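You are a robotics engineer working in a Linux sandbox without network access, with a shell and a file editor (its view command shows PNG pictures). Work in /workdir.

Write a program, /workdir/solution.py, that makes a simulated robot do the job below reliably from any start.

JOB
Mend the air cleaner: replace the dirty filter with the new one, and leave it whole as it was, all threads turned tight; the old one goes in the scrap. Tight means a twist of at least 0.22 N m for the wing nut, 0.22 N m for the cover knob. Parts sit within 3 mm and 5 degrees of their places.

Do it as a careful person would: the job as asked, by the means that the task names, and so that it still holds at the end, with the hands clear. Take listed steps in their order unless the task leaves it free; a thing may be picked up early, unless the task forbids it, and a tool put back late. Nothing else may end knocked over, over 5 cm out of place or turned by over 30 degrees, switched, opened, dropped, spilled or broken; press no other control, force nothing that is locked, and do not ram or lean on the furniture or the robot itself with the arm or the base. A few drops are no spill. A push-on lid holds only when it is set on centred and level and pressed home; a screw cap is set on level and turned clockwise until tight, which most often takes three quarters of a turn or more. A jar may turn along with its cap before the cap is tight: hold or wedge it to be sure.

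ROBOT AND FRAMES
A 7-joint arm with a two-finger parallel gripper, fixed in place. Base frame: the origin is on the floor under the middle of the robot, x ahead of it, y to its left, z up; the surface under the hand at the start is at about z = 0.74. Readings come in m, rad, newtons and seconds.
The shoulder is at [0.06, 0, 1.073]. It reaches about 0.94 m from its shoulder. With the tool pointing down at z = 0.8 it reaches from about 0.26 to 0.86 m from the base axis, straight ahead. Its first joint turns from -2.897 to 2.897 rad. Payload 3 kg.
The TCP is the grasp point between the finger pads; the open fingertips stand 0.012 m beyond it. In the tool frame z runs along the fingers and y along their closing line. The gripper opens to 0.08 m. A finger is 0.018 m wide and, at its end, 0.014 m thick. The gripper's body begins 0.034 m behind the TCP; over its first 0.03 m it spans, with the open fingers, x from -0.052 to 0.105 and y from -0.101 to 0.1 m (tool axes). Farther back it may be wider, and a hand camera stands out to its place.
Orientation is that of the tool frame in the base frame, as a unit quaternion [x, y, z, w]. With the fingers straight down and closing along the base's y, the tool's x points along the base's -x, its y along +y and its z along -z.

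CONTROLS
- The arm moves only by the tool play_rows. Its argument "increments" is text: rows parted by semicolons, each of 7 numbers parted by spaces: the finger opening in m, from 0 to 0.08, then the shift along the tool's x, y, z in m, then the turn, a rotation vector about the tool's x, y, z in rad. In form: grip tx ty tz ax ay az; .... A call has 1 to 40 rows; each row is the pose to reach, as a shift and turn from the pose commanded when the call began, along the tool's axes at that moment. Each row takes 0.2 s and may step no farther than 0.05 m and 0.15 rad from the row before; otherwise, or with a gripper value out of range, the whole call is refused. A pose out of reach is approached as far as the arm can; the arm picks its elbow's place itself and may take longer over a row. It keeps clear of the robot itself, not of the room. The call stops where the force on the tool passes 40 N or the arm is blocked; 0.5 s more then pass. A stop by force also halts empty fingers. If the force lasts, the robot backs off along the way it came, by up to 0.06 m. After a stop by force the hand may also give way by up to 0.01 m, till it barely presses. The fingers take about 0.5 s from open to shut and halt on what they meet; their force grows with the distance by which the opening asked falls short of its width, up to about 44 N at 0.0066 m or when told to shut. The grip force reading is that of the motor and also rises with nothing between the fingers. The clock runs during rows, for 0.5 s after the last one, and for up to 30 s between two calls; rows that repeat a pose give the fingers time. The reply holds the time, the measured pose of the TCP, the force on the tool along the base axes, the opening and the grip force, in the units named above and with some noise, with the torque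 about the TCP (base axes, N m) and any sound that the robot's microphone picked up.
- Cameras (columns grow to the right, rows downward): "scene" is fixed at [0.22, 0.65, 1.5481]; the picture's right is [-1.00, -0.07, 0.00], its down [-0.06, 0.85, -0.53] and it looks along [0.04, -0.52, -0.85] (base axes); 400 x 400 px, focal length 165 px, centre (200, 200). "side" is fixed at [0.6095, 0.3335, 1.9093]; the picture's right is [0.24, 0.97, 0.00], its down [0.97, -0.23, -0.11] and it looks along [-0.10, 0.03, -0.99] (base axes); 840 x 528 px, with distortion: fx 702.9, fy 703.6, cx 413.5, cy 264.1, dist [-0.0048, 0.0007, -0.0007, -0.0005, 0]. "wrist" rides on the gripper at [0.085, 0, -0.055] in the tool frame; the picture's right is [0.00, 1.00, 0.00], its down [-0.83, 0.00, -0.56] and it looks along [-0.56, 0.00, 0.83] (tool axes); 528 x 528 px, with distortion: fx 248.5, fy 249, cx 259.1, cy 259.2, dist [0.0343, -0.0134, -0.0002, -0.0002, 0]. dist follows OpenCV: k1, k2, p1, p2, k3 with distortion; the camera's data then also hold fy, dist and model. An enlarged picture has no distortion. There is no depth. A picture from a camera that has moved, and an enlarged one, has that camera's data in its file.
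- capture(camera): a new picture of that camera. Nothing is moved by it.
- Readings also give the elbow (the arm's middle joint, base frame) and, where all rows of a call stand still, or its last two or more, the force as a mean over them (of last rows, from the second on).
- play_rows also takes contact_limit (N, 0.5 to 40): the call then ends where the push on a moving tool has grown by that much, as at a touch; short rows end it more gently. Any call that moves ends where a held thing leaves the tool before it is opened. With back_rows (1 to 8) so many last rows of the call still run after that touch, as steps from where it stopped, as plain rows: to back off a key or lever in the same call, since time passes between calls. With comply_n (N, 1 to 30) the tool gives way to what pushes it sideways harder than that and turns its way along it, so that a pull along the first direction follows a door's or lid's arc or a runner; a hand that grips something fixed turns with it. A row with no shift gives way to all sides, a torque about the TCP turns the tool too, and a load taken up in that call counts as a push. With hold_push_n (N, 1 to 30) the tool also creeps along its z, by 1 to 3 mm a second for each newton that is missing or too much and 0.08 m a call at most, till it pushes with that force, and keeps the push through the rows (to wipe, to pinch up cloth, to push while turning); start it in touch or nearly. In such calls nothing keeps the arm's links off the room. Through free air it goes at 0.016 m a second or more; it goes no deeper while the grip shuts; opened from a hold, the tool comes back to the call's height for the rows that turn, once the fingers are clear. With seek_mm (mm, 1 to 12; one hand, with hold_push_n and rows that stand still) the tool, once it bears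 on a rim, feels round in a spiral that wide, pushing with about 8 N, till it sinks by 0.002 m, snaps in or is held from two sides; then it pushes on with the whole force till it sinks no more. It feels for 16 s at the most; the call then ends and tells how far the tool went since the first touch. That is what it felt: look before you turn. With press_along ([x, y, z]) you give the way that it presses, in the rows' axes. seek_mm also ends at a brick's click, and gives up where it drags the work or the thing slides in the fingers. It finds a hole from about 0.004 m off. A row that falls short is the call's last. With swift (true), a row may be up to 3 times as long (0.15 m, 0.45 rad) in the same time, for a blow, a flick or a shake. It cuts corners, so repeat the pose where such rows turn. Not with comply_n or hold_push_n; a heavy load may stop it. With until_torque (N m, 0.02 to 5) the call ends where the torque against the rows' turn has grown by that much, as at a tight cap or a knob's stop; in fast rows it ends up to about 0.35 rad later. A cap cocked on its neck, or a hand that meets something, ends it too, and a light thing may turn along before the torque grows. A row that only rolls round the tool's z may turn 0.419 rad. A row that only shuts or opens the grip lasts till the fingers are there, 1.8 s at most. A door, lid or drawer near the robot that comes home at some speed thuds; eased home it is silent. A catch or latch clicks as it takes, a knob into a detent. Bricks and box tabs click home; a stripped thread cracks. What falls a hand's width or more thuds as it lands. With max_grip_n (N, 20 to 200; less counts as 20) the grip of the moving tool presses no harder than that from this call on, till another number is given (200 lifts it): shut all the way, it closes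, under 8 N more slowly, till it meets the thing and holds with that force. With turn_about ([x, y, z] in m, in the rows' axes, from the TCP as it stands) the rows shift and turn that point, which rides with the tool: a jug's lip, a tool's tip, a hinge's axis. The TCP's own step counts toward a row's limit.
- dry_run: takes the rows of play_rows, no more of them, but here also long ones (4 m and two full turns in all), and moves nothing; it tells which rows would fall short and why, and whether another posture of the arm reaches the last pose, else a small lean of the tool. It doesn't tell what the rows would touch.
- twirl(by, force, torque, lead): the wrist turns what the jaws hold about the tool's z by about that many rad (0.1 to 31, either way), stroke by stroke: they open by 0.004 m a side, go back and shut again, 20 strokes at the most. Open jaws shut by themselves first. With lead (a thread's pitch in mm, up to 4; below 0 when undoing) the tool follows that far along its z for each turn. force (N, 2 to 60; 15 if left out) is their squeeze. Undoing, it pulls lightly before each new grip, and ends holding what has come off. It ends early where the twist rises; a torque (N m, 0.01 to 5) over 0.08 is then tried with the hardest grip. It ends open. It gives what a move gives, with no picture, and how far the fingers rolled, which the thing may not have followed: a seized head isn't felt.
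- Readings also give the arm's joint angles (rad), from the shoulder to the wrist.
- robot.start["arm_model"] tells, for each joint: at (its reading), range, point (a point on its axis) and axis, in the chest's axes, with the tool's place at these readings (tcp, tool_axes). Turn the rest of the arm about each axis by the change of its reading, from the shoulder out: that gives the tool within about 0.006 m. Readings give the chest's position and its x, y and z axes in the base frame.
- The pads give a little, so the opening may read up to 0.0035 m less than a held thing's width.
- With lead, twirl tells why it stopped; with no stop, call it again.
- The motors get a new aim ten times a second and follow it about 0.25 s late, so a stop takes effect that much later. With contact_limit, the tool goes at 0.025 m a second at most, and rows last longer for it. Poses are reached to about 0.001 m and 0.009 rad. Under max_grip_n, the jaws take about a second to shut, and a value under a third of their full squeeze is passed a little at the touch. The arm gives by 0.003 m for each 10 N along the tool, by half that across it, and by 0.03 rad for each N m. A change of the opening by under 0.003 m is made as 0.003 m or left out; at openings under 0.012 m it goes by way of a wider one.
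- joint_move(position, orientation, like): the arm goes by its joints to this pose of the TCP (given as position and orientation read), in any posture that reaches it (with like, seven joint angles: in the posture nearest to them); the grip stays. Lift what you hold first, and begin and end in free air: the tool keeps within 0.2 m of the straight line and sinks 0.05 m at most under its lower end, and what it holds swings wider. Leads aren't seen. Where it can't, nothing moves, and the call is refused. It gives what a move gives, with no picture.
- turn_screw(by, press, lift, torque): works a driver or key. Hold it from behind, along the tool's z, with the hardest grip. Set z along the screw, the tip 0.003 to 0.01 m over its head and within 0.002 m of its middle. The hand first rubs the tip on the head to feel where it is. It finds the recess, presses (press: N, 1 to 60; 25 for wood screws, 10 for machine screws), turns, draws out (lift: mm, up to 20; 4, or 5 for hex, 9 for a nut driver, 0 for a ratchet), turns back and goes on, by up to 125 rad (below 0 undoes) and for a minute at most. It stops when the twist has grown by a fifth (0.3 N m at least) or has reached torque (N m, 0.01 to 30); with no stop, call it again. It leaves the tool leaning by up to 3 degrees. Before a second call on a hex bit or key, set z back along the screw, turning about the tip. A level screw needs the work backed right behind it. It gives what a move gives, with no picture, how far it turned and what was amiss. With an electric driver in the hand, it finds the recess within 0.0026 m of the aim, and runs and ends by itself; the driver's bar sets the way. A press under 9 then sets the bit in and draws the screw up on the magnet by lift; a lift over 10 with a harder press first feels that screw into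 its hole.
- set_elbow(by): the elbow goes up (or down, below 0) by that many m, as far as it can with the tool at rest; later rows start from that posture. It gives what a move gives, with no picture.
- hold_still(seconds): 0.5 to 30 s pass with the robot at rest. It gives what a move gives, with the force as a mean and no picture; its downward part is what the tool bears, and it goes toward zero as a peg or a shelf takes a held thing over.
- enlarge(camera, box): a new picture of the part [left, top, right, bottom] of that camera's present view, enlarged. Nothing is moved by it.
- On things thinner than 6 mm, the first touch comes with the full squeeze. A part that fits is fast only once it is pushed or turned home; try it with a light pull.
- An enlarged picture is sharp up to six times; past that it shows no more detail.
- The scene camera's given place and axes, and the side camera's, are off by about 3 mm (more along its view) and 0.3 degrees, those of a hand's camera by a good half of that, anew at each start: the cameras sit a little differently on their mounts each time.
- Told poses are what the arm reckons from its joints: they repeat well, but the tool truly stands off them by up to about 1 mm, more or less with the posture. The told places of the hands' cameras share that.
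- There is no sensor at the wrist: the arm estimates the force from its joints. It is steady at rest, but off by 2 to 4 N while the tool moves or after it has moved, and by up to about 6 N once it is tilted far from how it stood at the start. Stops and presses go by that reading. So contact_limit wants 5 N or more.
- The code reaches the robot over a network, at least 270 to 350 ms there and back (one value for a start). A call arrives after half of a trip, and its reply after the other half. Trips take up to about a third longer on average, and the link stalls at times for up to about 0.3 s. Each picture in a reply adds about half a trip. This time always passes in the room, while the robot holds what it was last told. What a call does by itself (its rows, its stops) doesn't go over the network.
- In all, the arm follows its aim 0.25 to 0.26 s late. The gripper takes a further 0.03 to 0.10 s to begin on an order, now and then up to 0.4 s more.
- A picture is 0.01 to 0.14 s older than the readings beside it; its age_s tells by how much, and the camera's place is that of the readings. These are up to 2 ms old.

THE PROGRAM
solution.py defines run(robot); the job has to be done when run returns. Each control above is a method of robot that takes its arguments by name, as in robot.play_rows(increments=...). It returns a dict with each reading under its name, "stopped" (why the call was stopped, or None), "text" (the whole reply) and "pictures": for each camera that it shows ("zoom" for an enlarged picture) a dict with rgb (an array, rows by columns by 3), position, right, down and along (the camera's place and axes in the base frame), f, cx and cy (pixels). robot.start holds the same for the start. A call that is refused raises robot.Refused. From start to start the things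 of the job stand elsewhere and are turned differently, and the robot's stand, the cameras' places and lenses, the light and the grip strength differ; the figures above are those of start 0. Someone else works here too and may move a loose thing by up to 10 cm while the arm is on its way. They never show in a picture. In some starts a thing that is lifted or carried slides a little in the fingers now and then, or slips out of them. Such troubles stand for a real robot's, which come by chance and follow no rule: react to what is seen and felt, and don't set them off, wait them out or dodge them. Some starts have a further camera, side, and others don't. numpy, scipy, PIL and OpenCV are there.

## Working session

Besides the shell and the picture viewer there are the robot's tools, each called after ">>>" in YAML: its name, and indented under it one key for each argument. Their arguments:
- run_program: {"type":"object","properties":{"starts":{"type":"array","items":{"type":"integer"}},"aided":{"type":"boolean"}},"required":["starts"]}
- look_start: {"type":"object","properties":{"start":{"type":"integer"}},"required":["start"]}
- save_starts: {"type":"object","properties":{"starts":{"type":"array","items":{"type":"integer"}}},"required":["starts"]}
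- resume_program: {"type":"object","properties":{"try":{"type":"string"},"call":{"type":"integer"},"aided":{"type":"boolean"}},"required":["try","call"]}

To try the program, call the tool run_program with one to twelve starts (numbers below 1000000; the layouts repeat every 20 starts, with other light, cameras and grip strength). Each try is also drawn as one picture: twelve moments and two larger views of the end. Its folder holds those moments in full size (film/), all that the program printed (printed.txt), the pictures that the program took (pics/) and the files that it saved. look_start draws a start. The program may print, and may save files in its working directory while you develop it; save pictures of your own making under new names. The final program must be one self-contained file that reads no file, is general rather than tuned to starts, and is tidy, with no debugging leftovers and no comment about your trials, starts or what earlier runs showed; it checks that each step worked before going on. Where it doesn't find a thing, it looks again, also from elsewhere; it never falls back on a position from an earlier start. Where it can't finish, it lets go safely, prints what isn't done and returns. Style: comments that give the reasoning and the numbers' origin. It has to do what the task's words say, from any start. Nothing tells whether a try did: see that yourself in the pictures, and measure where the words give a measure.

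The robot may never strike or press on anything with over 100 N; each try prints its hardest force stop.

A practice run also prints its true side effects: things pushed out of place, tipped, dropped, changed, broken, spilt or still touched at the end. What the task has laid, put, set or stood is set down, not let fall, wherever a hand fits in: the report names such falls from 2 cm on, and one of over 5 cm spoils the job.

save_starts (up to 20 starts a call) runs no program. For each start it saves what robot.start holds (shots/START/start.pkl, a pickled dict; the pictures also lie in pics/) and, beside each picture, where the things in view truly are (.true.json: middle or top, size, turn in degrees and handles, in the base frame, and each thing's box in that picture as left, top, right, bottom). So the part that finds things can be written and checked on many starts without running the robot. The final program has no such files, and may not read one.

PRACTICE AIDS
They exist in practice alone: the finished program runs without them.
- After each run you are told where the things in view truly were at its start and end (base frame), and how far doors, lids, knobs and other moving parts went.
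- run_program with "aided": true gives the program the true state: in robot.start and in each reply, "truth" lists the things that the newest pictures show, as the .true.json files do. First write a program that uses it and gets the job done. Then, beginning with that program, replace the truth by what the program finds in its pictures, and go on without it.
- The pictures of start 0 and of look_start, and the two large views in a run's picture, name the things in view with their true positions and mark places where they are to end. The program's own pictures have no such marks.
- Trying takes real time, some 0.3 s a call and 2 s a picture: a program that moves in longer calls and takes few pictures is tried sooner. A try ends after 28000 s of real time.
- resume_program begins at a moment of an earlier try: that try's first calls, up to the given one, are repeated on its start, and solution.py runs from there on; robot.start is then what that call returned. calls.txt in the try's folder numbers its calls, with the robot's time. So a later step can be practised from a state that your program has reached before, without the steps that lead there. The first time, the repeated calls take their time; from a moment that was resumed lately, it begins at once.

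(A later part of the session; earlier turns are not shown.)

```bash
cd /workdir && cat src/d_view.py src/e_eyes.py
```

```text
# ---------------------------------------------------------------------------------------------
# Sight

CLEAR_EDGE = 0.025      # a slope per pixel that counts in full: a step of about 9 % in brightness


class View:
    """A picture without distortion, its camera, and the pixels that the fingers leave free."""

    def __init__(self, picture):
        self.rgb, self.f = np.ascontiguousarray(picture['rgb']), float(picture['f'])
        self.centre = np.array([picture['cx'], picture['cy']], float)
        if 'dist' in picture:
            lens, plain = (np.array([[self.f, 0, self.centre[0]], [0, fy, self.centre[1]], [0, 0, 1]])
                           for fy in (picture['fy'], self.f))
            self.rgb = cv2.undistort(self.rgb, lens, np.array(picture['dist'], float), None, plain)
        self.eye = np.array(picture['position'], float)
        self.axes = np.array([picture['right'], picture['down'], picture['along']], float)
        self.free = np.ones(self.rgb.shape[:2], np.float32)
        self.known_slopes = {}

    def correct(self, error):
        """Shifts and turns the camera along and about its own axes."""
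        self.eye = self.eye + error[:3] @ self.axes
        self.axes = Rot.from_rotvec(error[3:] @ self.axes).apply(self.axes)

    def project(self, points):
        local = (np.atleast_2d(points) - self.eye) @ self.axes.T
        return self.centre + self.f * local[:, :2] / np.maximum(local[:, 2:], 0.001)

    def at_height(self, pixel, z):
        ray = np.r_[(pixel - self.centre) / self.f, 1] @ self.axes
        return self.eye + ray * (z - self.eye[2]) / ray[2]

    def covered(self, points):
        """The pixels that a convex body covers."""
        corners = cv2.convexHull(np.int32(self.project(points)))
        return cv2.fillConvexPoly(np.zeros_like(self.free), corners, 1)

    def hide(self, points):
        self.free *= 1 - self.covered(points)

    def coloured(self, colour):
        hsv = cv2.cvtColor(cv2.GaussianBlur(np.float32(self.rgb) / 255, (0, 0), 0.7), cv2.COLOR_RGB2HSV)
        hsv[..., 0] = wrap(hsv[..., 0], 360)
        low, high = np.transpose(colour)
        return np.all((hsv >= low) & (hsv <= high), axis=2) * self.free

    def layers(self, blur):
        """Log brightness and two colour shares: shadows hardly show in the latter."""
        red, green, blue = np.moveaxis(cv2.GaussianBlur(np.float32(self.rgb), (0, 0), blur), 2, 0)
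        total = red + green + blue + 40     # the offset keeps the grain of dark pixels down
        return np.dstack([np.log(total), (red - blue) / total, (green - blue) / total])

    def odd(self):
        """Pixels that are not plain bench: of another colour than most, or with fine detail."""
        layers = self.layers(0.9)
        tint = np.abs(layers[..., 1] - np.median(layers[..., 1])) > 0.07
        detail = np.abs(layers[..., 0] - cv2.GaussianBlur(layers[..., 0], (0, 0), 2.5))
        detail = cv2.GaussianBlur(detail, (0, 0), 1.5)
        return (tint | (detail > 0.012 + 2 * np.median(detail))) * self.free

    def slopes(self, weights):
        if weights not in self.known_slopes:
            layers = self.layers(1.3) * np.float32(weights)
            self.known_slopes[weights] = [cv2.Sobel(layers, cv2.CV_32F, dx, 1 - dx) / 8 * self.free[..., None]
                                          for dx in (1, 0)]
        return self.known_slopes[weights]

    def outline(self, part, place, step=5.0):
        """Points on the part's visible edges, every few pixels: in space, as pixels, and their normals."""
        solids, faces = part.shape
        hulls, samples = [], []
        for points in solids + faces:
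            points = place.turn.apply(points) + place.foot
            pixels = self.project(points)
            order = cv2.convexHull(np.float32(pixels), returnPoints=False)[:, 0]
            points, pixels = points[order], pixels[order]
            sides = np.roll(pixels, -1, 0) - pixels
            lengths = np.linalg.norm(sides, axis=1) + 1e-9
            normals = sides[:, ::-1] * [1, -1] / lengths[:, None]
            hulls.append((normals, (pixels * normals).sum(1)))
            ends = np.r_[0, np.cumsum(lengths)]
            along = np.arange(step / 2, min(ends[-1], 5000), step)
            i = np.searchsorted(ends, along, 'right') - 1
            share = ((along - ends[i]) / lengths[i])[:, None]
            samples.append(np.c_[points[i] + share * (np.roll(points, -1, 0) - points)[i],
                                 pixels[i] + share * sides[i], normals[i]])
        # A solid's outline is lost inside any other solid, a face's edge behind a solid on the camera's side of it.
        levels = [(piece[:, 2].min() + piece[:, 2].max()) / 2 for piece in solids + faces]
        eye_level = np.dot(place.axis, self.eye - place.foot)
        for k, level in enumerate(levels):
            for j, (normals, offsets) in enumerate(hulls[:len(solids)]):
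                if j != k and (k < len(solids) or (levels[j] - level) * (eye_level - level) > 0):
                    outside = samples[k][:, 3:5] + 0.5 * samples[k][:, 5:]
                    samples[k] = samples[k][(outside @ normals.T - offsets).max(1) > 0]
        samples = np.vstack(samples)
        samples = samples[map_coordinates(self.free, samples[:, [4, 3]].T, order=0, cval=1) > 0]
        return samples[:, :3], samples[:, 3:5], samples[:, 5:]


MAP_STEP = 0.003
MAP = np.stack(np.meshgrid(np.arange(-0.3, 1.1, MAP_STEP), np.arange(-1.1, 1.1, MAP_STEP)), axis=2)


def from_above(view, mask, z):
    """A mask of the picture laid on the level plane at z, over all that the arm can reach."""
    pixels = view.project(np.c_[MAP.reshape(-1, 2), np.full(MAP.size // 2, z)])
    return cv2.remap(np.float32(mask), np.float32(pixels.reshape(MAP.shape)), None, cv2.INTER_LINEAR)


def patches(view, mask, z, radius, count=12):
    """Places at height z where the mask fills a circle of this radius and little around it."""
    plan = from_above(view, mask, z)
    inner, outer = (cv2.GaussianBlur(plan, (0, 0), share * radius / MAP_STEP) for share in (0.6, 1.2))
    contrast = inner - 1.25 * outer
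    found = []
    for _ in range(count):
        row, column = np.unravel_index(contrast.argmax(), contrast.shape)
        if contrast[row, column] < 0.02:
            break
        found.append((contrast[row, column], np.r_[MAP[row, column], z]))
        cv2.circle(contrast, (int(column), int(row)), int(2 * radius / MAP_STEP), 0, -1)
    return found


def shroud_bearing(view, stud):
    """The direction from the stud to the engine, and the red area that tells it.

    Within 0.115 m of the stud, the only red is the near edge of the round shroud, and that is
    symmetric about the line sought."""
    offsets = MAP - stud[:2]
    red = from_above(view, view.coloured(RED), 0.872) * (np.linalg.norm(offsets, axis=2) < 0.115)
    return azimuth((offsets * red[..., None]).sum((0, 1))), red.sum() * MAP_STEP ** 2


def edge_strength(gx, gy, nx, ny):
    """How strong an edge with this normal is; slopes along the edge count against it."""
    return np.linalg.norm(gx * nx + gy * ny, axis=-1) - 0.7 * np.linalg.norm(gy * nx - gx * ny, axis=-1)


def nearest_edges(slopes, pixels, normals, reach):
    """For each outline point, the way along its normal to the best edge, and how clear that is."""
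    steps = np.arange(-reach, reach + 0.1, 0.5)
    line = np.float32(pixels[:, None] + steps[:, None] * normals[:, None])
    gx, gy = (cv2.remap(slope, line, None, cv2.INTER_LINEAR) for slope in slopes)
    strength = edge_strength(gx, gy, *normals.T[:, :, None, None])
    inner = strength[:, 1:-1]
    peaks = np.where((inner >= strength[:, :-2]) & (inner >= strength[:, 2:]), inner, 0)
    best = np.argmax(peaks * np.exp(-(steps[1:-1] / reach) ** 2), axis=1)
    return steps[best + 1], np.clip(peaks[np.arange(len(best)), best] / CLEAR_EDGE, 0, 1)


def refine(view, part, place, spread):
    """Moves a place till the part's outline lies on the picture's edges (robust least squares).

    The spread says how far off the place may be: three shifts and three turns, in base axes."""
    total = np.zeros(6)     # in units of the spread
    for reach in (12, 12, 8, 6, 4, 3, 3):   # pixels
        points, pixels, normals = view.outline(part, place)
        if len(points) < 20:
            return Place(place.foot, place.turn)
        offsets, weights = nearest_edges(view.slopes(part.layers), pixels, normals, reach)
        # How many pixels each point moves along its normal as it moves in space.
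        pull = np.c_[normals * view.f, -((pixels - view.centre) * normals).sum(1)] @ view.axes
        pull /= (points - view.eye) @ view.axes[2:].T
        middle = place.middle(part)
        rows = np.c_[pull, np.cross(points - middle, pull)] * spread
        change = np.zeros(6)
        for _ in range(4):
            # Neighbouring points err alike, so each counts as if it were good to 2.5 pixels only.
            trust = weights / 2.5 ** 2 / (1 + ((offsets - rows @ change) / (0.3 * reach)) ** 2)
            change = np.linalg.solve(rows.T @ (rows * trust[:, None]) + np.eye(6), rows.T @ (trust * offsets) - total)
        total += change
        score = np.mean(weights * np.exp(-((offsets - rows @ change) / 2.0) ** 2))
        shift, swing = np.split(change * spread, 2)
        turn = Rot.from_rotvec(swing) * place.turn
        place = Place(middle + shift - turn.apply(UP) * part.height / 2, turn, score)
    return place


def best_of(places):
    return max(places, key=lambda place: place.score, default=None)


def match(view, part, places, spread, reach):
    """The best fit of the part among the given places, each shifted by up to reach.

    Each outline is first slid over coarse maps of the edges in eight directions; the best few
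    are then refined."""
    cell = 5
    maps = [np.clip(edge_strength(*view.slopes(part.layers), np.cos(angle), np.sin(angle)) / CLEAR_EDGE, 0, 1)
            for angle in np.float32(np.arange(8) * np.pi / 8)]
    maps = np.array([cv2.dilate(edges, np.ones((cell + 2, cell + 2)))[cell // 2::cell, cell // 2::cell] for edges in maps])
    maps -= 0.5 * np.roll(maps, 4, axis=0)      # clutter has edges in all directions
    span = int(reach * view.f / np.linalg.norm(places[0].foot - view.eye) / cell) + 1
    windows = sliding_window_view(np.pad(maps, ((0, 0), (span, span + 1), (span, span + 1))), (2 * span + 1,) * 2, (1, 2))
    trials = []
    for place in places:
        _, pixels, normals = view.outline(part, place, step=8.0)
        if len(pixels) >= 12:
            directions = np.round(np.arctan2(normals[:, 1], normals[:, 0]) * 8 / np.pi).astype(int) % 8
            columns, rows = np.clip(pixels // cell, 0, np.array(windows.shape[2:0:-1]) - 1).astype(int).T
            votes = windows[directions, rows, columns].mean(0)
            shift = (np.array(np.unravel_index(votes.argmax(), votes.shape))[::-1] - span) * cell
            middle = place.middle(part)
            moved = view.at_height(view.project(middle)[0] + shift, middle[2]) - middle
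            trials.append((votes.max(), Place(place.foot + moved, place.turn)))
    trials.sort(key=lambda trial: -trial[0])
    fits = [refine(view, part, place, spread) for _, place in trials[:4 + len(trials) // 20]]
    return best_of(fits) or Place(places[0].foot, places[0].turn)


SEEN, SURE = 0.5, 0.68      # true fits score 0.55 to 0.95, chance fits in clutter under 0.5


class Eyes:
    """Finds parts with the wrist camera."""

    def __init__(self, robot, arm):
        self.robot, self.arm = robot, arm
        self.first_view, self.first_pose = View(robot.start['pictures']['wrist']), arm.measured()
        self.error = np.zeros(6)    # of the camera's mounting, see calibrate

    def view(self, point=None, size=None):
        """A new picture: the whole one, or enlarged to this distance round a point."""
        first = self.first_view
        if point is None:
            view = View(self.robot.capture(camera='wrist')['pictures']['wrist'])
        else:
            # The camera rides on the hand, so the first picture's data tell where the point shows.
            point = to_base(self.first_pose, to_tool(self.arm.measured(), point))
            side = min(first.free.shape) - 1
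            half = int(np.clip(first.f * size / max((point - first.eye) @ first.axes[2], 0.01), side / 12, side / 2))
            x, y = (int(value) for value in np.clip(first.project(point)[0], half, side - half))
            view = View(self.robot.enlarge(camera='wrist', box=[x - half, y - half, x + half, y + half])['pictures']['zoom'])
        # The hand settles by up to 1 mm after a move's reply; the camera's place tells where it is now.
        turn = Rot.from_matrix(view.axes.T @ first.axes) * attitude(self.first_pose)
        position = view.eye - turn.apply(to_tool(self.first_pose, first.eye))
        self.arm.reading = {**self.arm.reading, 'position': position, 'orientation': turn.as_quat()}
        view.correct(self.error)
        for side in (-1, 1):
            view.hide(turn.apply(finger(side, self.arm.reading['opening'])) + position)
        return view

    def close_view(self, part, point, reach):
        return self.view(point, 1.3 * part.radius + 0.01 + reach)

    def fit(self, view, part, places, spread, reach):
        """The best of the places; it scores nothing where the part's colour is not there."""
        place = match(view, part, places, spread, reach)
        if part in (OLD, NEW):      # only the hole tells a filter's ends apart: try it the other way round
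            reversed_place = Place(place.foot + place.axis * part.height, place.turn * Rot.from_euler('x', np.pi))
            place = best_of([place, refine(view, part, reversed_place, spread)])
        if part.colour:
            inside = view.covered(place.points(part)) * view.free
            if (view.coloured(part.colour) * inside).sum() < 0.15 * inside.sum():
                place.score = 0.0
        return place

    def look(self, part, place, reach=0.012):
        """The part's place if it is near this one and stands or lies much like it, else None."""
        view = self.close_view(part, place.middle(part), reach)
        places = [Place(place.foot, place.turn * Rot.from_euler('z', deg(spin))) for spin in part.spins]
        swing = 0.05 if place.tilt < LEVEL else 0.12
        found = self.fit(view, part, places, [0.004] * 3 + [swing, swing, 0.1], reach)
        return found if found.score > SEEN else None

    def look_in_hand(self, part, carried):
        """The held part's place in the tool frame, or None. It may have swung about the closing line."""
        view = self.close_view(part, to_base(self.arm.measured(), carried.middle(part)), 0.008)
        hand = self.arm.measured()
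        spins = part.spins if part is KNOB else [0]     # the pads have lined up the nut's wings
        places = [Place(to_base(hand, swing.apply(carried.foot)),
                        attitude(hand) * swing * carried.turn * Rot.from_euler('z', deg(spin)))
                  for swing in (Rot.from_euler('y', deg(angle)) for angle in (0, -12, 12, -24, 24, -40, 40)) for spin in spins]
        found = self.fit(view, part, places, [0.003] * 3 + [0.08] * 3, 0.008)
        if found.score > SEEN:
            return Place(to_tool(hand, found.foot), attitude(hand).inv() * found.turn, found.score)
        return None

    def identify(self, part, point):
        """The part's place if it is on the line of sight to the point, however it lies, else None.

        The likely ways are tried first: on either end on the bench, then toppled, and then in any attitude
        on the engine or the stud. A fit counts less as the fingers hide more of it."""
        view = self.close_view(part, point, 0.02)
        pixel = view.project(point)[0]
        ends = [(0, tilt, spin) for tilt in (0, 180) for spin in part.spins]
        sides = [(way, tilt, spin) for way in range(0, 360, 15) for tilt in part.tilts for spin in part.rolls]
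        askew = [(way, tilt, spin) for way in range(0, 360, 30) for tilt in (15, 30, 45, 60) for spin in part.rolls]
        best = Place(point, Rot.identity())
        for angles, heights in ((ends, [BENCH]), (sides, [BENCH]), (ends + sides + askew, np.arange(0.76, 0.89, 0.02))):
            places = [resting(part, np.r_[view.at_height(pixel, z + min(part.radius, part.height / 2))[:2], z], turn)
                      for turn in Rot.from_euler('ZYZ', deg(angles)) for z in heights]
            place = self.fit(view, part, places, [0.01, 0.01, 0.015 if len(heights) > 1 else 0.002] + [0.15] * 3, 0.02)
            inside = view.covered(place.points(part))
            place.score *= (inside * view.free).sum() / max(inside.sum(), 1)
            best = best_of([best, place])
            if best.score > SURE or part is TRAY:
                break
        return best if best.score > SEEN else None

    def sightings(self, view, part):
        """Points of a whole picture where the part may lie on the bench, the likeliest first."""
        mask = view.odd()
        if part.colour:
            mask = np.maximum(view.coloured(part.colour), 0.4 * mask)
        radius = part.radius * (0.7 if part is NUT else 1)  # the nut fills little of its circle
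        return [point for _, point in patches(view, mask, BENCH + part.height / 2, radius, 20)]

    def calibrate(self, sights):
        """Finds the camera's mounting error from pictures of the seated knob. Returns the knob's foot.

        sights are the camera's axes, its place, and the knob's foot as seen from there. The error turns with the
        hand and the knob does not, which tells them apart. The mounting is off by about 2 mm and 3 mrad, the
        arm by 0.7 mm; a fit is good to 0.2 mm across the view and 0.5 mm along it."""
        rows = [np.c_[np.zeros((6, 3)), np.diag([1 / 0.002] * 3 + [1 / 0.003] * 3)], np.eye(9)[2:3] / 0.0007]
        values = [np.zeros(6), [KNOB.seat / 0.0007]]
        for axes, eye, foot in sights:
            weight = 1 / np.array([0.0002, 0.0002, 0.0005])
            rows.append(weight[:, None] * np.c_[axes, -np.eye(3), -np.cross(np.eye(3), axes @ (foot - eye)).T])
            values.append(weight * (axes @ foot))
        solution = np.linalg.lstsq(np.vstack(rows), np.concatenate(values), rcond=None)[0]
        self.error = self.error + solution[3:]
        return solution[:3]
```

```bash
cd /workdir && sed -n 1,330p src/f_job.py
```

```text
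# ---------------------------------------------------------------------------------------------
# The job

HOVER = 0.045           # from this high over a grip the camera sees the whole part between the fingers
UPRIGHT = deg(15)       # a part that stands straighter than this has not toppled
PITCHES = deg(np.arange(-35, 56, 5))    # beyond these the camera or the gripper's body meets the bench
# Where the hand looks over the bench from: ahead and left of the stud, and its yaw (degrees).
LOOKOUTS = (-0.23, 0, 0), (-0.18, -0.18, 0), (-0.18, 0.18, 0), (0, 0, 150), (-0.08, 0, 0), (-0.1, -0.1, 90), (-0.1, 0.1, -80)


class Handler:
    """Knows where things are, and takes, carries and sets down the parts."""

    def __init__(self, robot):
        self.robot = robot
        self.arm = Arm(robot)
        self.eyes = Eyes(robot, self.arm)
        self.stud = None        # a point of the stud's axis
        self.heading = 0.0      # from the stud to the engine
        self.at = {}            # the places of the parts that are not in the hand
        self.part = None        # the part that was gripped last
        self.carried = None     # its place in the tool frame
        self.gape = OPEN        # and the opening that lets it go
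        self.shunned = []       # spots where it could not be set down
        self.failed = []        # poses in which it could not be gripped

    # What is where

    def point(self, ahead, left, z):
        return Rot.from_euler('z', self.heading).apply([ahead, left, 0]) + self.on_stud(z)

    def on_stud(self, z):
        return np.r_[self.stud[:2], z]

    def is_on_stud(self, part):
        place = self.at.get(part)
        return place is not None and apart(place.middle(part), self.stud) < 0.006 and place.tilt < UPRIGHT

    def blocks(self, but=None):
        blocks = [Block(self.stud, 0.791, 0.047),                                   # the cleaner's dish
                  Block(self.stud, STUD_TOP, 0.004),
                  Block(self.point(SHROUD_AHEAD, 0, 0), 0.885, 0.10),               # the shroud
                  Block(self.point(SHROUD_AHEAD, 0, 0), ENGINE_TOP, 0.06),          # the starter on it
                  Block(self.point(0.155, -0.03, 0), 0.80, 0, (0.10, 0.11), self.heading),   # base and intake pipe
                  Block(self.point(0.175, -0.12, 0), 0.87, 0, (0.06, 0.06), self.heading),   # cylinder head
                  Block(self.point(0.30, 0.36, 0), 1.0, 0, (0.19, 0.25), self.heading)]      # the standing leaflet
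        for part, place in self.at.items():
            points = place.points(part)
            top = points[:, 2].max()
            if part is TRAY:
                walls = [((x, 0, 0), (0, 0.075)) for x in (-0.058, 0.058)] + [((0, y, 0), (0.06, 0)) for y in (-0.073, 0.073)]
                blocks += [Block(place.foot + place.turn.apply(middle), top, 0.003, half, place.yaw) for middle, half in walls]
            elif part is not but:
                middle = place.middle(part)
                blocks.append(Block(middle, top, np.hypot(*(points - middle)[:, :2].T).max()))
        return blocks

    def locate(self, view, part):
        """Looks for a part where it was, on the stud, and wherever the whole picture shows something like it."""
        others = {other: place for other, place in self.at.items() if other is not part and TRAY not in (part, other)}
        guesses = [self.at[part]] if part in self.at else []
        if part is self.part and not any(self.is_on_stud(other) and other.seat == part.seat != COVER.seat for other in others):
            guesses.append(Place(self.on_stud(part.seat + part.thread), Rot.identity()))
        points = [point for point in self.eyes.sightings(view, part) if self.could_hold(point) and
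                  all(apart(point, place.middle(other)) > 0.7 * other.radius for other, place in others.items())]
        # What has left the fingers over the stud may hang on its tip.
        points = points[:4] + ([self.on_stud(STUD_TOP - 0.02)] if part is self.part else [])
        places = []
        for place in filter(None, chain((self.eyes.look(part, guess) for guess in guesses),
                                        (self.eyes.identify(part, point) for point in points))):
            places.append(place)
            if place.score > SURE:
                break
        return best_of(places)

    def could_hold(self, point):
        """Is the point over the bench, before the leaflet with its pictures of the parts?"""
        ahead, left, _ = Rot.from_euler('z', -self.heading).apply(point - self.stud)
        return -0.36 < ahead < (0.1 if left > 0.1 else 0.3) and np.hypot(*point[:2]) < 0.95

    def find(self, wanted):
        """Looks over the bench, from one place after another till the wanted part is found.

        A poor fit has to be seen from two places. Things may have been moved meanwhile, so the first look
        also checks the other loose parts."""
        doubtful = []
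        for number, (ahead, left, yaw) in enumerate(LOOKOUTS):
            pose = hand_pose(self.point(ahead, left, 1.02), self.heading + deg(yaw))
            if self.way_to(pose) is None:
                continue
            self.travel(pose, OPEN)
            view = self.eyes.view()
            for part in list(self.at) if number == 0 else []:
                if part is not wanted and not self.is_on_stud(part) and not any(
                        apart(point, self.at[part].middle(part)) < 0.025 for point in self.eyes.sightings(view, part)[:2]):
                    self.at[part] = self.locate(view, part) or self.at[part]
            place = self.locate(view, wanted)
            if place and (place.score > SURE or any(place.is_like(other) for other in doubtful)):
                self.at[wanted] = place
                return
            doubtful += [place] if place else []
        if not doubtful:
            raise GiveUp('the %s is nowhere to be seen' % wanted.name)
        self.at[wanted] = best_of(doubtful)

    # Ways

    def load(self):
        """Points all through the held part, in the tool frame."""
        if not self.arm.held:
            return np.zeros((0, 3))
        points = np.vstack([self.part.points[::5] * [share, share, 1] for share in (1, 0.5, 0)])
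        return self.carried.turn.apply(points) + self.carried.foot

    def way_to(self, goal, then=()):
        """A way that the arm can follow, or None.

        The empty hand passes over everything. A part is carried slowly and no higher than need
        be, so that it comes to no harm if it slips. If the arm is too short for turning while
        the hand is tipped, the hand is levelled for the turn."""
        start, level = self.arm.pose, [1, 1, 1, 1, 0, 0]
        step, floor = (0.015, BENCH + 0.015) if self.arm.held else (0.04, ENGINE_TOP + 0.01)
        body = np.vstack([hand_points(self.arm.held or OPEN), self.load()])
        blocks = self.blocks() if self.stud is not None else [Block(start[:3], floor)]
        for corners in ([goal], [start * level, goal * level, goal]):
            way = np.array([start] + split(start, corners, step))
            for pose in way:
                pose[2] += rise_needed(to_base(pose, body), blocks, floor)
            count = np.arange(len(way))
            way[:, 2] = (way[:, 2] - step * np.abs(count[:, None] - count)).max(1)   # ramps up to each rise
            # The arm cuts corners, so it rests where the way straight up ends and the way down begins.
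            way = split(start, [way[0], way[0], *way, way[-1], goal], 1.25 * step)
            if self.arm.can_follow(way + list(then)):
                return way
        return None

    def travel(self, goal, opening=None):
        way = self.way_to(goal)
        if way is None:
            raise Trouble('it is out of reach')
        if opening is not None and self.arm.pose[2] < ENGINE_TOP:
            # The fingers may still be round a part: they keep their opening till they are up.
            self.arm.go(*way, step=0.05)
            self.arm.move(grip=opening)
        else:
            self.arm.go(*way, grip=opening, step=0.05)

    def choose(self, options, opening, but=None, floor=BENCH):
        """The best of the (cost, pose) options: clear of things, within the wrist's range, and in reach."""
        points, blocks = hand_points(opening), self.blocks(but)
        ranked = []
        for cost, pose in options:
            # The last joint allows -119 to 209 degrees; near 180 a tipped hand is in a singular posture.
            if deg(-100) <= pose[3] - azimuth(pose) <= deg(150 if abs(pose[4]) > 0.15 else 185):
                hand = to_base(pose, points)
                if hand[:, 2].min() > floor + 0.001:
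                    room = clearance(hand, blocks)
                    ranked.append((cost + 1000 * max(0, 0.005 - room) + 20 * max(0, 0.03 - room), pose))
        refused = []
        for _, pose in sorted(ranked, key=lambda option: option[0]):
            if all(np.abs(pose - other)[3:].max() > deg(20) for other in refused):
                if self.way_to(backed(pose, HOVER), then=[pose]) is not None:
                    return pose
                refused.append(pose)
        raise Trouble('no pose of the hand reaches it')

    # Taking

    def work_yaw(self, part):
        """The hand's yaw at the stud. A tipped hand leans away from the engine, 30 degrees off the singular posture."""
        return self.heading + deg(150 if part.pitch else 0)

    def grip_pose(self, part, place, yaw, pitch, lean=0.0):
        """The pose next to these angles that closes square to the part's axis, and along the nut's wings."""
        grip, axis = place.grip(part), place.axis if place.tilt > LEVEL else UP
        line = attitude([0, 0, 0, yaw, pitch, lean]).apply([0, 1, 0])
        if part is NUT:
            wings = place.turn.apply([0, 1, 0])
            line = wings * np.copysign(1, wings @ line)
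        line = line - axis * (line @ axis)
        line /= np.linalg.norm(line) + 1e-9
        lean = np.arcsin(np.clip(-line[2] / np.cos(pitch), -1, 1))
        yaw += wrap(azimuth(line) - np.arctan2(np.cos(lean), -np.sin(lean) * np.sin(pitch)) - yaw)
        pose = hand_pose(place.foot + place.axis * grip.height + line * grip.aside, yaw, pitch, lean, part.depth)
        # The pads are large enough to take a low part up to 0.01 m off their middle.
        return raised(pose, np.clip(BENCH + 0.0015 - to_base(pose, hand_points(grip.gape))[:, 2].min(), 0, 0.01))

    def plan_grip(self, part):
        """The best grip holds the part as it is put on. Of a toppled part, it is the one that comes nearest to that."""
        place = self.at[part]
        level = place.tilt < LEVEL
        yaws = self.heading + deg(np.arange(-120, 200, 90 if part is NUT else 15))
        if level and self.is_on_stud(part) and part is not NUT:
            yaws = [self.work_yaw(part)]
        options = []
        for yaw, pitch in product(yaws, deg([0, 20, 35, -20]) if level else PITCHES):
            pose = self.grip_pose(part, place, yaw, pitch)
            # The part has to stay before the gripper's body.
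            if abs(pose[5]) < deg(25) and to_tool(pose, place.points(part))[:, 2].min() > -0.032:
                swing = abs(wrap(upright_pitch(attitude(pose).inv().apply(UP if level else place.axis)) - part.pitch))
                failures = sum(np.abs(pose - other)[3:].max() < deg(20) for other in self.failed)
                options.append((3 * (swing > deg(3)) + swing + abs(pose[5]) + 0.1 * abs(pose[3] - self.work_yaw(part))
                                + 0.5 * failures, pose))
        return self.choose(options, place.grip(part).gape, but=part)

    def hover(self, part, pose):
        """Stops short of the pose and takes a close look at the part."""
        self.gape = self.at[part].grip(part).gape
        self.travel(backed(pose, HOVER), self.gape)
        place = self.eyes.look(part, self.at[part])
        if place is None:
            raise Trouble('it is not where it was')
        self.at[part] = place
        return place

    def close_in(self, pose):
        self.arm.go(backed(pose, HOVER - 0.01))
        if not self.arm.lower(pose):
            raise Trouble('something is in the way of the fingers')

    def take_hold(self, part):
        """Notes that the part is in the hand, and how."""
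        place, hand = self.at.pop(part), self.arm.measured()
        self.part, self.carried = part, Place(to_tool(hand, place.foot), attitude(hand).inv() * place.turn)
        self.check_hold()

    def check_hold(self):
        seen = self.eyes.look_in_hand(self.part, self.carried)
        self.carried = seen or self.carried
        return seen is not None

    def pick(self, part):
        planned, grip = self.plan_grip(part), self.at[part].grip(part)
        self.failed.append(planned)
        place = self.hover(part, planned)
        pose = self.grip_pose(part, place, *planned[3:])
        if np.abs(pose - planned)[3:].max() > deg(15) or place.grip(part) is not grip:
            raise Trouble('it lies otherwise than it seemed')
        self.close_in(pose)
        if not self.arm.shut_on(grip.width):
            raise Trouble('the fingers did not get it')
        self.failed = []
        self.take_hold(part)

    def is_held_straight(self):
        """A screw is turned about the hand's axis; for other parts the hand can make up for a small swing."""
        slack = deg(2.5 if self.part.thread else 6)
        return abs(upright_pitch(self.carried.axis) - self.part.pitch) < slack and abs(self.carried.axis[1]) < deg(4)

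    def fetch(self, part):
        """Picks a part up, setting it down and taking it anew till it is held straight."""
        for _ in range(6):
            self.pick(part)
            if self.is_held_straight():
                return
            self.park()
        raise Trouble('it cannot be taken straight')

    # Setting down

    def holding_pose(self, foot, yaw, pitch=None):
        """The pose that has the held part's foot at this point, with the part upright unless a pitch is given."""
        if pitch is None:
            pitch = upright_pitch(self.carried.axis)
            if abs(pitch - self.part.pitch) < deg(1.5):     # no more than the pictures' error
                pitch = self.part.pitch
        pose = np.r_[0, 0, 0, yaw, pitch, 0]
        pose[:3] = foot - attitude(pose).apply(self.carried.foot)
        return pose

    def resting_pose(self, spot, yaw, pitch):
        """The pose that has the held part's lowest point on the surface, and its middle over the spot."""
        turn = attitude([0, 0, 0, yaw, pitch, 0]) * self.carried.turn
        return self.holding_pose(resting(self.part, spot, turn).foot, yaw, pitch)

    def set_down(self, spot):
        """Stands the held part on the spot, as nearly upright as the hand can hold it there."""
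        arm, part = self.arm, self.part
        self.shunned.append(spot)
        upright = upright_pitch(self.carried.axis)
        pitches = [*PITCHES, np.clip(upright, PITCHES[0], PITCHES[-1])]
        options = [(10 * abs(wrap(pitch - upright)) + 0.1 * abs(yaw - arm.pose[3]), self.resting_pose(spot, yaw, pitch))
                   for yaw in arm.pose[3] + deg(np.arange(-270, 271, 15)) for pitch in pitches
                   if abs(wrap(pitch - upright)) < abs(wrap(pitches[-1] - upright)) + deg(25)]
        pose = self.choose(options, self.gape, floor=spot[2])
        self.travel(raised(pose, 0.02))
        self.check_hold()
        pose = self.resting_pose(spot, pose[3], pose[4])
        if not arm.lower(pose, beyond=0.012, slack=0.006):
            raise Trouble('something is in the way of setting it down')
        self.shunned = []
        self.let_go()

    def let_go(self):
        """Opens the fingers, rises and checks how the part was left."""
        part, hand = self.part, self.arm.measured()
        place = Place(to_base(hand, self.carried.foot), attitude(hand) * self.carried.turn)
        if place.tilt < 2 * UPRIGHT:    # it settles on its foot
            below = np.r_[place.middle(part)[:2], place.points(part)[:, 2].min()]
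            place = Place(below, Rot.from_euler('z', place.yaw))
        self.at[part] = place
        self.arm.release(self.gape)
        self.arm.go(backed(self.arm.pose, HOVER))
        seen = self.eyes.look(part, place)
        if seen and seen.score > SURE:
            self.at[part] = seen
        else:
            self.find(part)

    def park(self):
        """Sets the held part on the bench: near the stud, but with room for the hand, and well in reach."""
        blocks = self.blocks() + [Block(spot, 1.0) for spot in self.shunned]

        def cost(spot):
            reach = np.hypot(*spot[:2])
            lacking = max(0, 0.13 - clearance(spot[None], blocks)) + max(0, 0.42 - reach) + max(0, reach - 0.72)
            return apart(spot, self.stud) + 8 * lacking
        self.set_down(min((self.point(ahead, left, BENCH) for ahead in np.arange(-0.23, -0.02, 0.02)
                           for left in np.arange(-0.34, 0.35, 0.02)), key=cost))


class Mender(Handler):
    """The steps of the job."""

    def __init__(self, robot):
        super().__init__(robot)
        self.screwed = {KNOB, NUT}      # the parts whose threads are engaged
        self.filter_line = None         # the stud as the tipped hand finds it
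        self.wings = 0.0                # the yaw of the nut's wings, in degrees from the heading
```

```bash
cd /workdir && sed -n 331,700p src/f_job.py; cat src/z_dbg.py; cat t_drop.py
```

```text
    # Finding the cleaner

    def find_cleaner(self):
        """The cleaner is the yellow knob next to the red engine. The pictures at hand are tried first, then the
        hand looks round."""
        home = self.arm.pose
        views = [View(picture) for picture in self.robot.start['pictures'].values()]
        for swing in deg([0, 35, -35, 70, -70, 105, -105]):
            if swing:
                self.stud = None
                pose = np.r_[Rot.from_euler('z', swing).apply(home[:3]), azimuth(home) + swing, 0, 0]
                if self.way_to(pose) is None:
                    continue
                self.travel(pose)
                views = [self.eyes.view()]
            guesses = [(contrast, point, *shroud_bearing(view, point)) for view in views
                       for contrast, point in patches(view, view.coloured(KNOB.colour), 0.87, KNOB.radius)]
            # A whole knob has a contrast of over 0.3, and the shroud's near edge covers over 0.002 m2.
            guesses = [guess for guess in guesses if guess[0] > 0.18 and guess[3] > 0.001]
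            for _, self.stud, self.heading, _ in sorted(guesses, key=lambda guess: -guess[0])[:3]:
                self.heading = azimuth(self.stud) + wrap(self.heading - azimuth(self.stud))
                if self.confirm_cleaner():
                    return
        raise GiveUp('the air cleaner is nowhere to be seen')

    def confirm_cleaner(self):
        """Looks from the first lookout. That depends on the heading, which shows best from there: so twice."""
        for _ in range(2):
            pose = hand_pose(self.point(LOOKOUTS[0][0], 0, 1.02), self.heading)
            if self.way_to(pose) is None:
                return False
            self.travel(pose, OPEN)
            knob = self.eyes.look(KNOB, Place(self.on_stud(KNOB.seat), Rot.identity()), reach=0.025)
            if knob is None or abs(knob.foot[2] - KNOB.seat) > 0.01:
                return False
            self.stud = knob.foot
            self.heading += wrap(shroud_bearing(self.eyes.view(), self.stud)[0] - self.heading)
        self.at = {part: Place(self.on_stud(part.seat), Rot.identity()) for part in (OLD, NUT, COVER, KNOB)}
        self.at[TRAY] = Place(self.point(0, TRAY_LEFT, BENCH), Rot.from_euler('z', self.heading))
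        return True

    def measure_stud(self):
        """The stud is needed to half a millimetre, so the camera is calibrated on the knob from four sides."""
        sights = []
        for turn, height in ((170, 0.045), (170, 0.015), (90, 0.08), (0, 0.015), (0, 0.045), (-80, 0.045)):
            pose = self.knob_pose(height, turn)
            if sights:
                self.arm.go(pose)
            else:
                self.travel(pose, OPEN)
            view = self.eyes.close_view(KNOB, self.at[KNOB].middle(KNOB), 0.008)
            place = self.eyes.fit(view, KNOB, standing(KNOB, self.on_stud(KNOB.seat)), [0.01] * 3 + [0.005, 0.005, 0.1], 0.012)
            if place.score > SEEN:
                sights.append((view.axes, view.eye, place.foot))
        if len(sights) < 4:
            raise Trouble('it cannot be seen well enough')
        self.stud = self.eyes.calibrate(sights)
        for part in (OLD, NUT, COVER, KNOB):
            self.at[part].foot = self.on_stud(part.seat)

    # Threads

    def is_fast(self):
        """A light pull tells whether the thread holds the gripped part."""
        start = self.arm.pose
        fast = self.arm.feel(raised(start, 0.005))
        if fast:
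            self.arm.move(start)
        return fast

    def is_tight(self, nudge, opening, least):
        """Nudges the screw on till the twist has been over the least twice; the pads creep back in between.

        The arm's reading of the twist has an offset that stays while it turns one way; it shows with the jaws open."""
        arm = self.arm
        grip = arm.grip
        arm.move(grip=opening)
        offset = arm.reading['ft_torque'][2]
        arm.move(grip=grip)
        count = 0
        for _ in range(8):
            nudge()
            count += arm.reading['ft_torque'][2] - offset > least
            if count == 2:
                return True
        return False

    def rise_of(self, part):
        return np.clip(self.at[part].foot[2] - part.seat, 0, part.thread)

    def come_free(self, part, yaw):
        """Notes that the gripped screw has come off its thread."""
        self.screwed.remove(part)
        foot = self.arm.measured()[:3] - UP * part.grip.height
        self.at[part] = Place(foot, Rot.from_euler('z', yaw))
        self.take_hold(part)

    # The knob (1 mm a turn) is gripped and turned. The wrist swings from -80 to 160 degrees.

    def knob_pose(self, rise, turn):
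        return hand_pose(self.on_stud(KNOB.seat + KNOB.grip.height + rise), azimuth(self.stud) + deg(turn))

    def reach_knob(self, turn):
        self.hover(KNOB, self.knob_pose(0, turn))
        rise = self.rise_of(KNOB)
        self.close_in(self.knob_pose(rise, turn))
        return rise

    def unscrew_knob(self):
        arm = self.arm
        rise = self.reach_knob(-80)
        for _ in range(20):     # twice what the thread needs
            if not arm.shut_on(KNOB.grip.width):
                raise Trouble('the fingers did not get it')
            self.part = KNOB
            arm.roll(deg(240), 0.0)
            if not self.is_fast():
                return self.come_free(KNOB, 0.0)
            arm.held = None
            arm.roll(self.knob_pose(0, -80)[3] - arm.pose[3], 0.046)
            rise = min(rise + 0.001 * 240 / 360, KNOB.thread)
            arm.go(self.knob_pose(rise, -80))
        raise Trouble('it does not come off')

    def tighten_knob(self):
        """The pads slip on the knob at 0.45 N m or more, so it cannot be overdone; 0.35 leaves a margin both ways."""
        arm = self.arm
        rise = self.reach_knob(160)
        for _ in range(18):
            rise -= 0.001 * 200 / 360
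            arm.go(self.knob_pose(max(rise, 0), 160))
            stopped = arm.roll(deg(-200), 0.0, until_torque=0.5, max_grip_n=200)
            if (stopped or rise < -0.0015) and self.is_tight(lambda: arm.roll(deg(-7), 0.0), 0.046, 0.35):
                return
            arm.roll(self.knob_pose(0, 160)[3] - arm.pose[3], 0.046)
        raise Trouble('it does not get tight')

    # The nut (1.25 mm a turn) would snap out of a grip on its wing tips. It is pushed round
    # instead, with the fingers 0.028 m apart: then they bear on the wings' sides, and the wings
    # lead the hand by 41 degrees. The hand leans away from the shroud as it turns.

    def nut_pose(self, rise, turn):
        lean = deg(8) * np.clip(1.41 * np.sin(deg(turn)), -1, 1)
        return hand_pose(self.on_stud(NUT.seat + 0.014 + rise), self.heading + deg(turn), lean=lean, depth=0.006)

    def nut_turn(self):
        return np.degrees(self.arm.pose[3] - self.heading)

    def nut_swing(self, rise, turn, **options):
        now = self.nut_turn()
        turns = np.linspace(now, turn, 2 + int(abs(turn - now) / (16 if options.get('swift') else 8)))
        return self.arm.move(self.arm.pose, *[self.nut_pose(rise, angle) for angle in turns[1:]], **options)

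    def nut_stroke(self, rise, way, **options):
        """Swings back with open fingers, closes in 21 degrees behind the wings and pushes them about half a turn."""
        end = 150 if way > 0 else -50
        start = self.wings - way * 62
        start += 180 * np.round((end - way * 180 - start) / 180 + way * 0.35)
        if self.nut_swing(rise, start, grip=NUT.grip.gape, swift=True):
            raise Trouble('the hand is blocked')
        stopped = self.nut_swing(rise, end, grip=0.028, **options)
        self.note_wings(way, start + way * 62)
        return stopped

    def note_wings(self, way, before):
        self.wings = before + way * max(0, way * (self.nut_turn() - before) + 41)

    def reach_nut(self):
        place = self.hover(NUT, self.nut_pose(0.005, 0))
        self.wings = np.degrees(place.yaw - self.heading)
        rise = self.rise_of(NUT)
        self.close_in(self.nut_pose(rise, 0))
        return rise

    def unscrew_nut(self):
        arm = self.arm
        rise = self.reach_nut()
        for _ in range(24):     # twice what the thread needs
            rise += 0.00125 / 2
            height = min(rise, NUT.thread)
            if self.nut_stroke(height, 1):
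                raise Trouble('it is stuck')
            if rise > NUT.thread + 0.0007:
                self.nut_swing(height, wrap(self.wings, 180), grip=NUT.grip.gape)
                yaw = arm.pose[3]
                arm.go(hand_pose(self.on_stud(NUT.seat + NUT.grip.height + height), yaw))
                self.part = NUT
                if arm.shut_on(NUT.grip.width, 25) and not self.is_fast():
                    return self.come_free(NUT, yaw)
                arm.release(NUT.grip.gape)
        raise Trouble('it does not come off')

    def tighten_nut(self):
        """The twist grows by 0.02 N m a degree once the nut is down; twice the twist asked for leaves a margin."""
        rise = self.reach_nut()
        for _ in range(20):
            rise = max(rise - 0.00125 / 2, 0)
            if self.nut_stroke(rise, -1, until_torque=0.5):
                before = self.nut_turn() - 41 + wrap(self.wings - self.nut_turn() + 41, 180)
                if self.is_tight(lambda: self.nut_swing(rise, self.nut_turn() - 7), NUT.grip.gape, 0.45):
                    return
                self.note_wings(-1, before)
        raise Trouble('it does not get tight')

    # Putting on

    def thread_on(self, yaw):
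        """Lowers the held part over the stud, down to its seat or to the start of its thread."""
        arm, part = self.arm, self.part
        line = self.filter_line if part is NEW and self.filter_line is not None else self.stud[:2]
        over, home = np.r_[line, STUD_TOP + 0.008], np.r_[line, part.seat + part.thread]
        self.travel(self.holding_pose(over, yaw))
        if not self.check_hold() or not self.is_held_straight():
            raise Trouble('it has shifted in the fingers')
        arm.go(self.holding_pose(over - 0.004 * UP, yaw))
        goal = self.holding_pose(home, yaw)
        for _ in range(3):
            arm.feel(raised(goal, -0.004))
            if arm.pose[2] < goal[2] + 0.002:
                return
            # It bears on the stud's tip or a shoulder: feel round for the hole.
            arm.move(arm.pose, arm.pose, arm.pose, hold_push_n=8, seek_mm=4,
                     press_along=[float(value) for value in attitude(arm.pose).inv().apply(-UP)])
            arm.pose = arm.measured()
            goal[:2] = arm.pose[:2]
        raise Trouble('it does not go down the stud')

    def start_thread(self, swing):
        """Turns the held screw about its own axis till a pull shows that the thread has caught."""
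        arm = self.arm
        for _ in range(3):
            arm.move(raised(arm.pose, -0.001))
            foot, pitch = to_base(arm.pose, self.carried.foot), arm.pose[4]
            poses = [self.holding_pose(foot, arm.pose[3] - turn, pitch) for turn in np.linspace(0, swing, 1 + int(swing / 0.13))]
            arm.move(*poses)
            if self.is_fast():
                self.screwed.add(self.part)
                return
            arm.move(*poses[::-1])
        raise Trouble('its thread does not catch')

    # The steps

    def is_in_tray(self, part):
        tray = self.at[TRAY]
        inside = tray.turn.inv().apply(self.at[part].middle(part) - tray.foot)
        return np.all(np.abs(inside[:2]) < (0.055, 0.07))

    def is_put_away(self, part):
        """Does the part lie on the tray's floor if it is the dirty filter, and else on the bench?"""
        place = self.at[part]
        return place.points(part)[:, 2].min() < TRAY_FLOOR + 0.008 and self.is_in_tray(part) == (part is OLD)

    def take_off(self, part):
        """Takes a part off the cleaner, and sets it on the bench or, if it is the dirty filter, in the tray."""
        if part is OLD:
            self.find(TRAY)
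        if self.is_put_away(part):
            return
        if part in self.screwed:
            self.unscrew_knob() if part is KNOB else self.unscrew_nut()
        else:
            seated = self.is_seated(part)
            self.pick(part)
            if part is OLD and seated and self.filter_line is None:
                # The arm's errors differ with its posture, so the new filter goes where the old one was held.
                self.filter_line = to_base(self.arm.measured(), self.carried.foot)[:2]
        if part is OLD:
            self.set_down(np.r_[self.at[TRAY].foot[:2], TRAY_FLOOR])
        else:
            self.park()
        if not self.is_put_away(part):
            raise Trouble('it did not stay where it was set')

    def is_seated(self, part):
        """A filter or cover that rides on the dish's rim or the stud is over 0.006 m too high."""
        place, slack = self.at[part], 0.0025 if part.thread else 0.004
        return apart(place.foot, self.stud) < 0.003 and abs(place.foot[2] - part.seat) < slack and place.tilt < deg(4)

    def put_on(self, part):
        """Puts a part on the cleaner, and turns it tight if it has a thread."""
        if not self.is_on_stud(part):
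            self.find(part)
        if part not in self.screwed and (part.thread or not self.is_seated(part)):
            self.fetch(part)
            yaw, swing = {KNOB: (azimuth(self.stud) + deg(160), deg(240)), NUT: (self.heading + deg(45), deg(80))}.get(
                part, (self.work_yaw(part), 0))
            self.thread_on(yaw)
            if part.thread:
                self.start_thread(swing)
            self.let_go()
        if part in self.screwed:
            self.tighten_knob() if part is KNOB else self.tighten_nut()
            self.arm.release(self.gape)
            self.arm.go(raised(self.arm.pose, HOVER))
            self.at[part] = self.eyes.look(part, Place(self.on_stud(part.seat), Rot.identity())) or self.at[part]
            if not self.is_seated(part):
                self.take_off(part)
        if not self.is_seated(part):
            raise Trouble('it does not sit on its seat')

    def check_scrap(self, part):
        self.find(part)
        self.take_off(part)

    def free_hand(self):
        """Sets down what the hand holds, unless it is on its thread, and opens the fingers."""
        if self.arm.held and self.part not in self.screwed:
            self.check_hold()
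            self.park()
        else:
            self.arm.release(self.gape)

    def persist(self, step, part):
        """Tries a step till it works. After a trouble, the hand is freed and the part is looked for anew."""
        for attempt in range(12):
            try:
                if attempt:
                    self.free_hand()
                    self.find(part)
                    if not self.is_on_stud(part):
                        self.screwed.discard(part)
                return step(part)
            except Trouble as trouble:
                print('%s: %s' % (part.name, trouble))
        raise GiveUp('the %s gave trouble again and again' % part.name)

    def withdraw(self):
        """Lets go and rises. A part that cannot be carried off is lowered till it rests on something."""
        arm = self.arm
        with suppress(Trouble, GiveUp):
            self.free_hand()
        with suppress(Trouble):
            if arm.held:
                arm.feel(raised(arm.pose, BENCH - arm.pose[2]))
                arm.release(self.gape)
        with suppress(Trouble):
            arm.go(raised(arm.pose, max(0, ENGINE_TOP + 0.08 - arm.pose[2])))

    def mend(self):
        steps = [('take off the %s', self.take_off, part) for part in (KNOB, COVER, NUT)]
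        steps += [('scrap the %s', self.take_off, OLD)]
        steps += [('put on the %s', self.put_on, part) for part in (NEW, NUT, COVER, KNOB)]
        steps += [('see that the %s is in the scrap', self.check_scrap, OLD)]
        try:
            self.find_cleaner()
            self.find(NEW)
            self.persist(lambda part: self.measure_stud(), KNOB)
            while steps:
                self.persist(*steps[0][1:])
                steps.pop(0)
            print('The air cleaner is mended.')
        except (GiveUp, Trouble) as reason:
            print('Stopped, as %s. Still to do: %s.' % (reason, ', '.join(text % part.name for text, _, part in steps)))
        self.withdraw()


def run(robot):
    Mender(robot).mend()

import pickle, os
np.set_printoptions(suppress=True, linewidth=200)
_N = [0]; _LAST = {}
def _wrap(cls, name, after=None, before=None):
    f = getattr(cls, name)
    def g(self, *a, **k):
        if before: before(self, *a, **k)
        r = f(self, *a, **k)
        if after: after(self, r, *a, **k)
        return r
    setattr(cls, name, g)
_play = Arm.play
def _p(self, inc, goal, **opt):
    try: return _play(self, inc, goal, **opt)
    finally:
        o = self.reading; opt.pop('press_along', None)
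        print('  %7.1f' % o['time_s'], np.round(goal[:3], 4), np.round(np.degrees(goal[3:]), 1), opt or '', '->', o['position'], 'F', o['force'], 'Tz', o['ft_torque'][2], 'g', o['opening'], o['grip_force'], (o['stopped'] or '')[:110], o.get('sound', '') or '')
        if 'seek_mm' in opt: print('SEEK', o['text'].replace('\n', ' | ')[-260:])
Arm.play = _p
def _v(self, view, point=None, size=None):
    o = _LAST['reply']; _N[0] += 1
    pic = o['pictures']['wrist' if point is None else 'zoom']
    _LAST['lag'] = np.round((to_tool(self.arm.measured(), np.array(pic['position'])) - to_tool(self.first_pose, self.first_view.eye)) * 1000, 1)
    _LAST.update(n=_N[0], d=dict(tag='x', pic=o['pictures']['wrist' if point is None else 'zoom'], truth=o.get('truth'), hand=self.arm.measured(), opening=self.arm.reading['opening'], error=self.error))
    if point is None: pickle.dump(_LAST['d'], open('d%03d_wide.pkl' % _N[0], 'wb'))
_wrap(Eyes, 'view', _v)
def _f(self, place, view, part, places, spread, reach):
    d = _LAST['d']; d.update(part=part.name, foot=place.foot, quat=place.turn.as_quat(), score=place.score)
    pickle.dump(d, open('d%03d_%s.pkl' % (_LAST['n'], part.name.replace(' ', '-')), 'wb'))
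    t = [t for t in d['truth'] or [] if t['name'] == part.name.replace('new ', '')]
    err = ''
    if t and 'foot_top_z' in t[0]:
        t = t[0]; m = place.middle(part)
        err = 'ERR %s truetilt %s yaw %.0f' % (np.round((m - np.r_[t['centre'][:2], np.mean(t['foot_top_z'])]) * 1000, 1), t.get('tilt'), np.degrees(wrap(place.yaw - deg(t['yaw'] + 90), np.pi)) if part in (NUT, TRAY) else 0)
    print('FIT', _LAST['n'], part.name, len(places), 'score %.2f' % place.score, np.round(place.foot, 4), 'tilt %.1f' % np.degrees(place.tilt), err)
_wrap(Eyes, 'fit', _f)
_wrap(Eyes, 'calibrate', lambda s, r, *a: print('CAL', np.round(r, 4), np.round(s.error * 1000, 1)))
_wrap(Eyes, 'look_in_hand', lambda s, r, *a: r and print('INHAND', np.round(r.foot * 1000, 1), np.round(np.degrees([np.arctan2(r.axis[0], -r.axis[2]), r.axis[1]]), 1)))
_wrap(Arm, 'can_follow', lambda s, r, way: r or print('NOREACH', np.round(way[-1][:3], 3), np.round(np.degrees(way[-1][3:]))))
_wrap(Handler, 'choose', lambda s, r, o, opening, but=None, floor=0: print('CHOSE', np.round(r[:3], 3), np.round(np.degrees(r[3:] - [s.heading, 0, 0])), 'room %.3f' % clearance(to_base(r, hand_points(opening)), s.blocks(but))))
_wrap(Mender, 'confirm_cleaner', lambda s, r: print('CLEANER', r, np.round(s.stud, 4), 'heading %.1f' % np.degrees(s.heading)))
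for _n in ('take_off', 'put_on', 'find'):
    _wrap(Mender, _n, before=lambda s, part, _n=_n: print('STEP', _n, part.name, s.arm.reading['time_s']))
_it = Mender.is_tight
def _t(self, nudge, opening, least):
    L = []
    def n():
        if not L: L.append(self.arm.reading['ft_torque'][2])
        nudge(); L.append(self.arm.reading['ft_torque'][2])
    r = _it(self, n, opening, least); print('TWIST', r, L); return r
Mender.is_tight = _t

def _hook(self, robot, arm):
    for name in ('capture', 'enlarge'):
        def g(f=getattr(robot, name), **k):
            _LAST['reply'] = f(**k); return _LAST['reply']
        setattr(robot, name, g)
_wrap(Eyes, '__init__', before=_hook)

def _hook2(self, robot):
    def g(f=robot.dry_run, **k):
        try: r = f(**k)
        except robot.Refused as e: print('DRYREF', e); raise
        if not r['text'].startswith('every'): print('DRY', r['text'][:150].replace('\n', '|'))
        return r
    robot.dry_run = g
_wrap(Arm, '__init__', before=_hook2)

import traceback
PLAN = [(NEW, 2), (KNOB, 3), (COVER, 3), (NUT, 3)]
def run(robot):
    m = Mender(robot); arm = m.arm
    rng = np.random.default_rng(int(abs(sum(robot.start['position'])) * 1e6) + SEED)
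    m.find_cleaner(); m.find(NEW); m.measure_stud()
    R = []
    for part, n in PLAN:
        try:
            if part is not NEW: m.persist(m.take_off, part)
            if n: m.find(part); m.persist(m.fetch, part)
            for k in range(n):
                pitch = deg(rng.uniform(35, 75) if part.pitch == 0 else rng.uniform(-50, -20))
                pose = hand_pose(m.point(rng.uniform(-.16, -.12), rng.uniform(-.03, .05), 0.74 + rng.uniform(.07, .13)), m.heading + deg(rng.uniform(60, 120)), pitch)
                m.travel(pose); arm.release(OPEN); robot.hold_still(seconds=3); t0 = arm.reading['time_s']
                m.find(part); tilt = np.degrees(m.at[part].tilt)
                print('DROPPED', part.name, 'tilt %.0f' % tilt, np.round(m.at[part].middle(part), 3))
                R.append('%s %.0f FAIL' % (part.name, tilt))
                m.persist(m.fetch, part)
                R[-1] = R[-1][:-4] + 'ok %.0fs' % (arm.reading['time_s'] - t0)
            if n: m.park()
        except Exception as e:
            print('EXC', traceback.format_exc()[-300:]); R.append('%s EXC %s' % (part.name, e)); m.withdraw()
    print(' ' * 1400); print('; '.join(R))
SEED = 0
```

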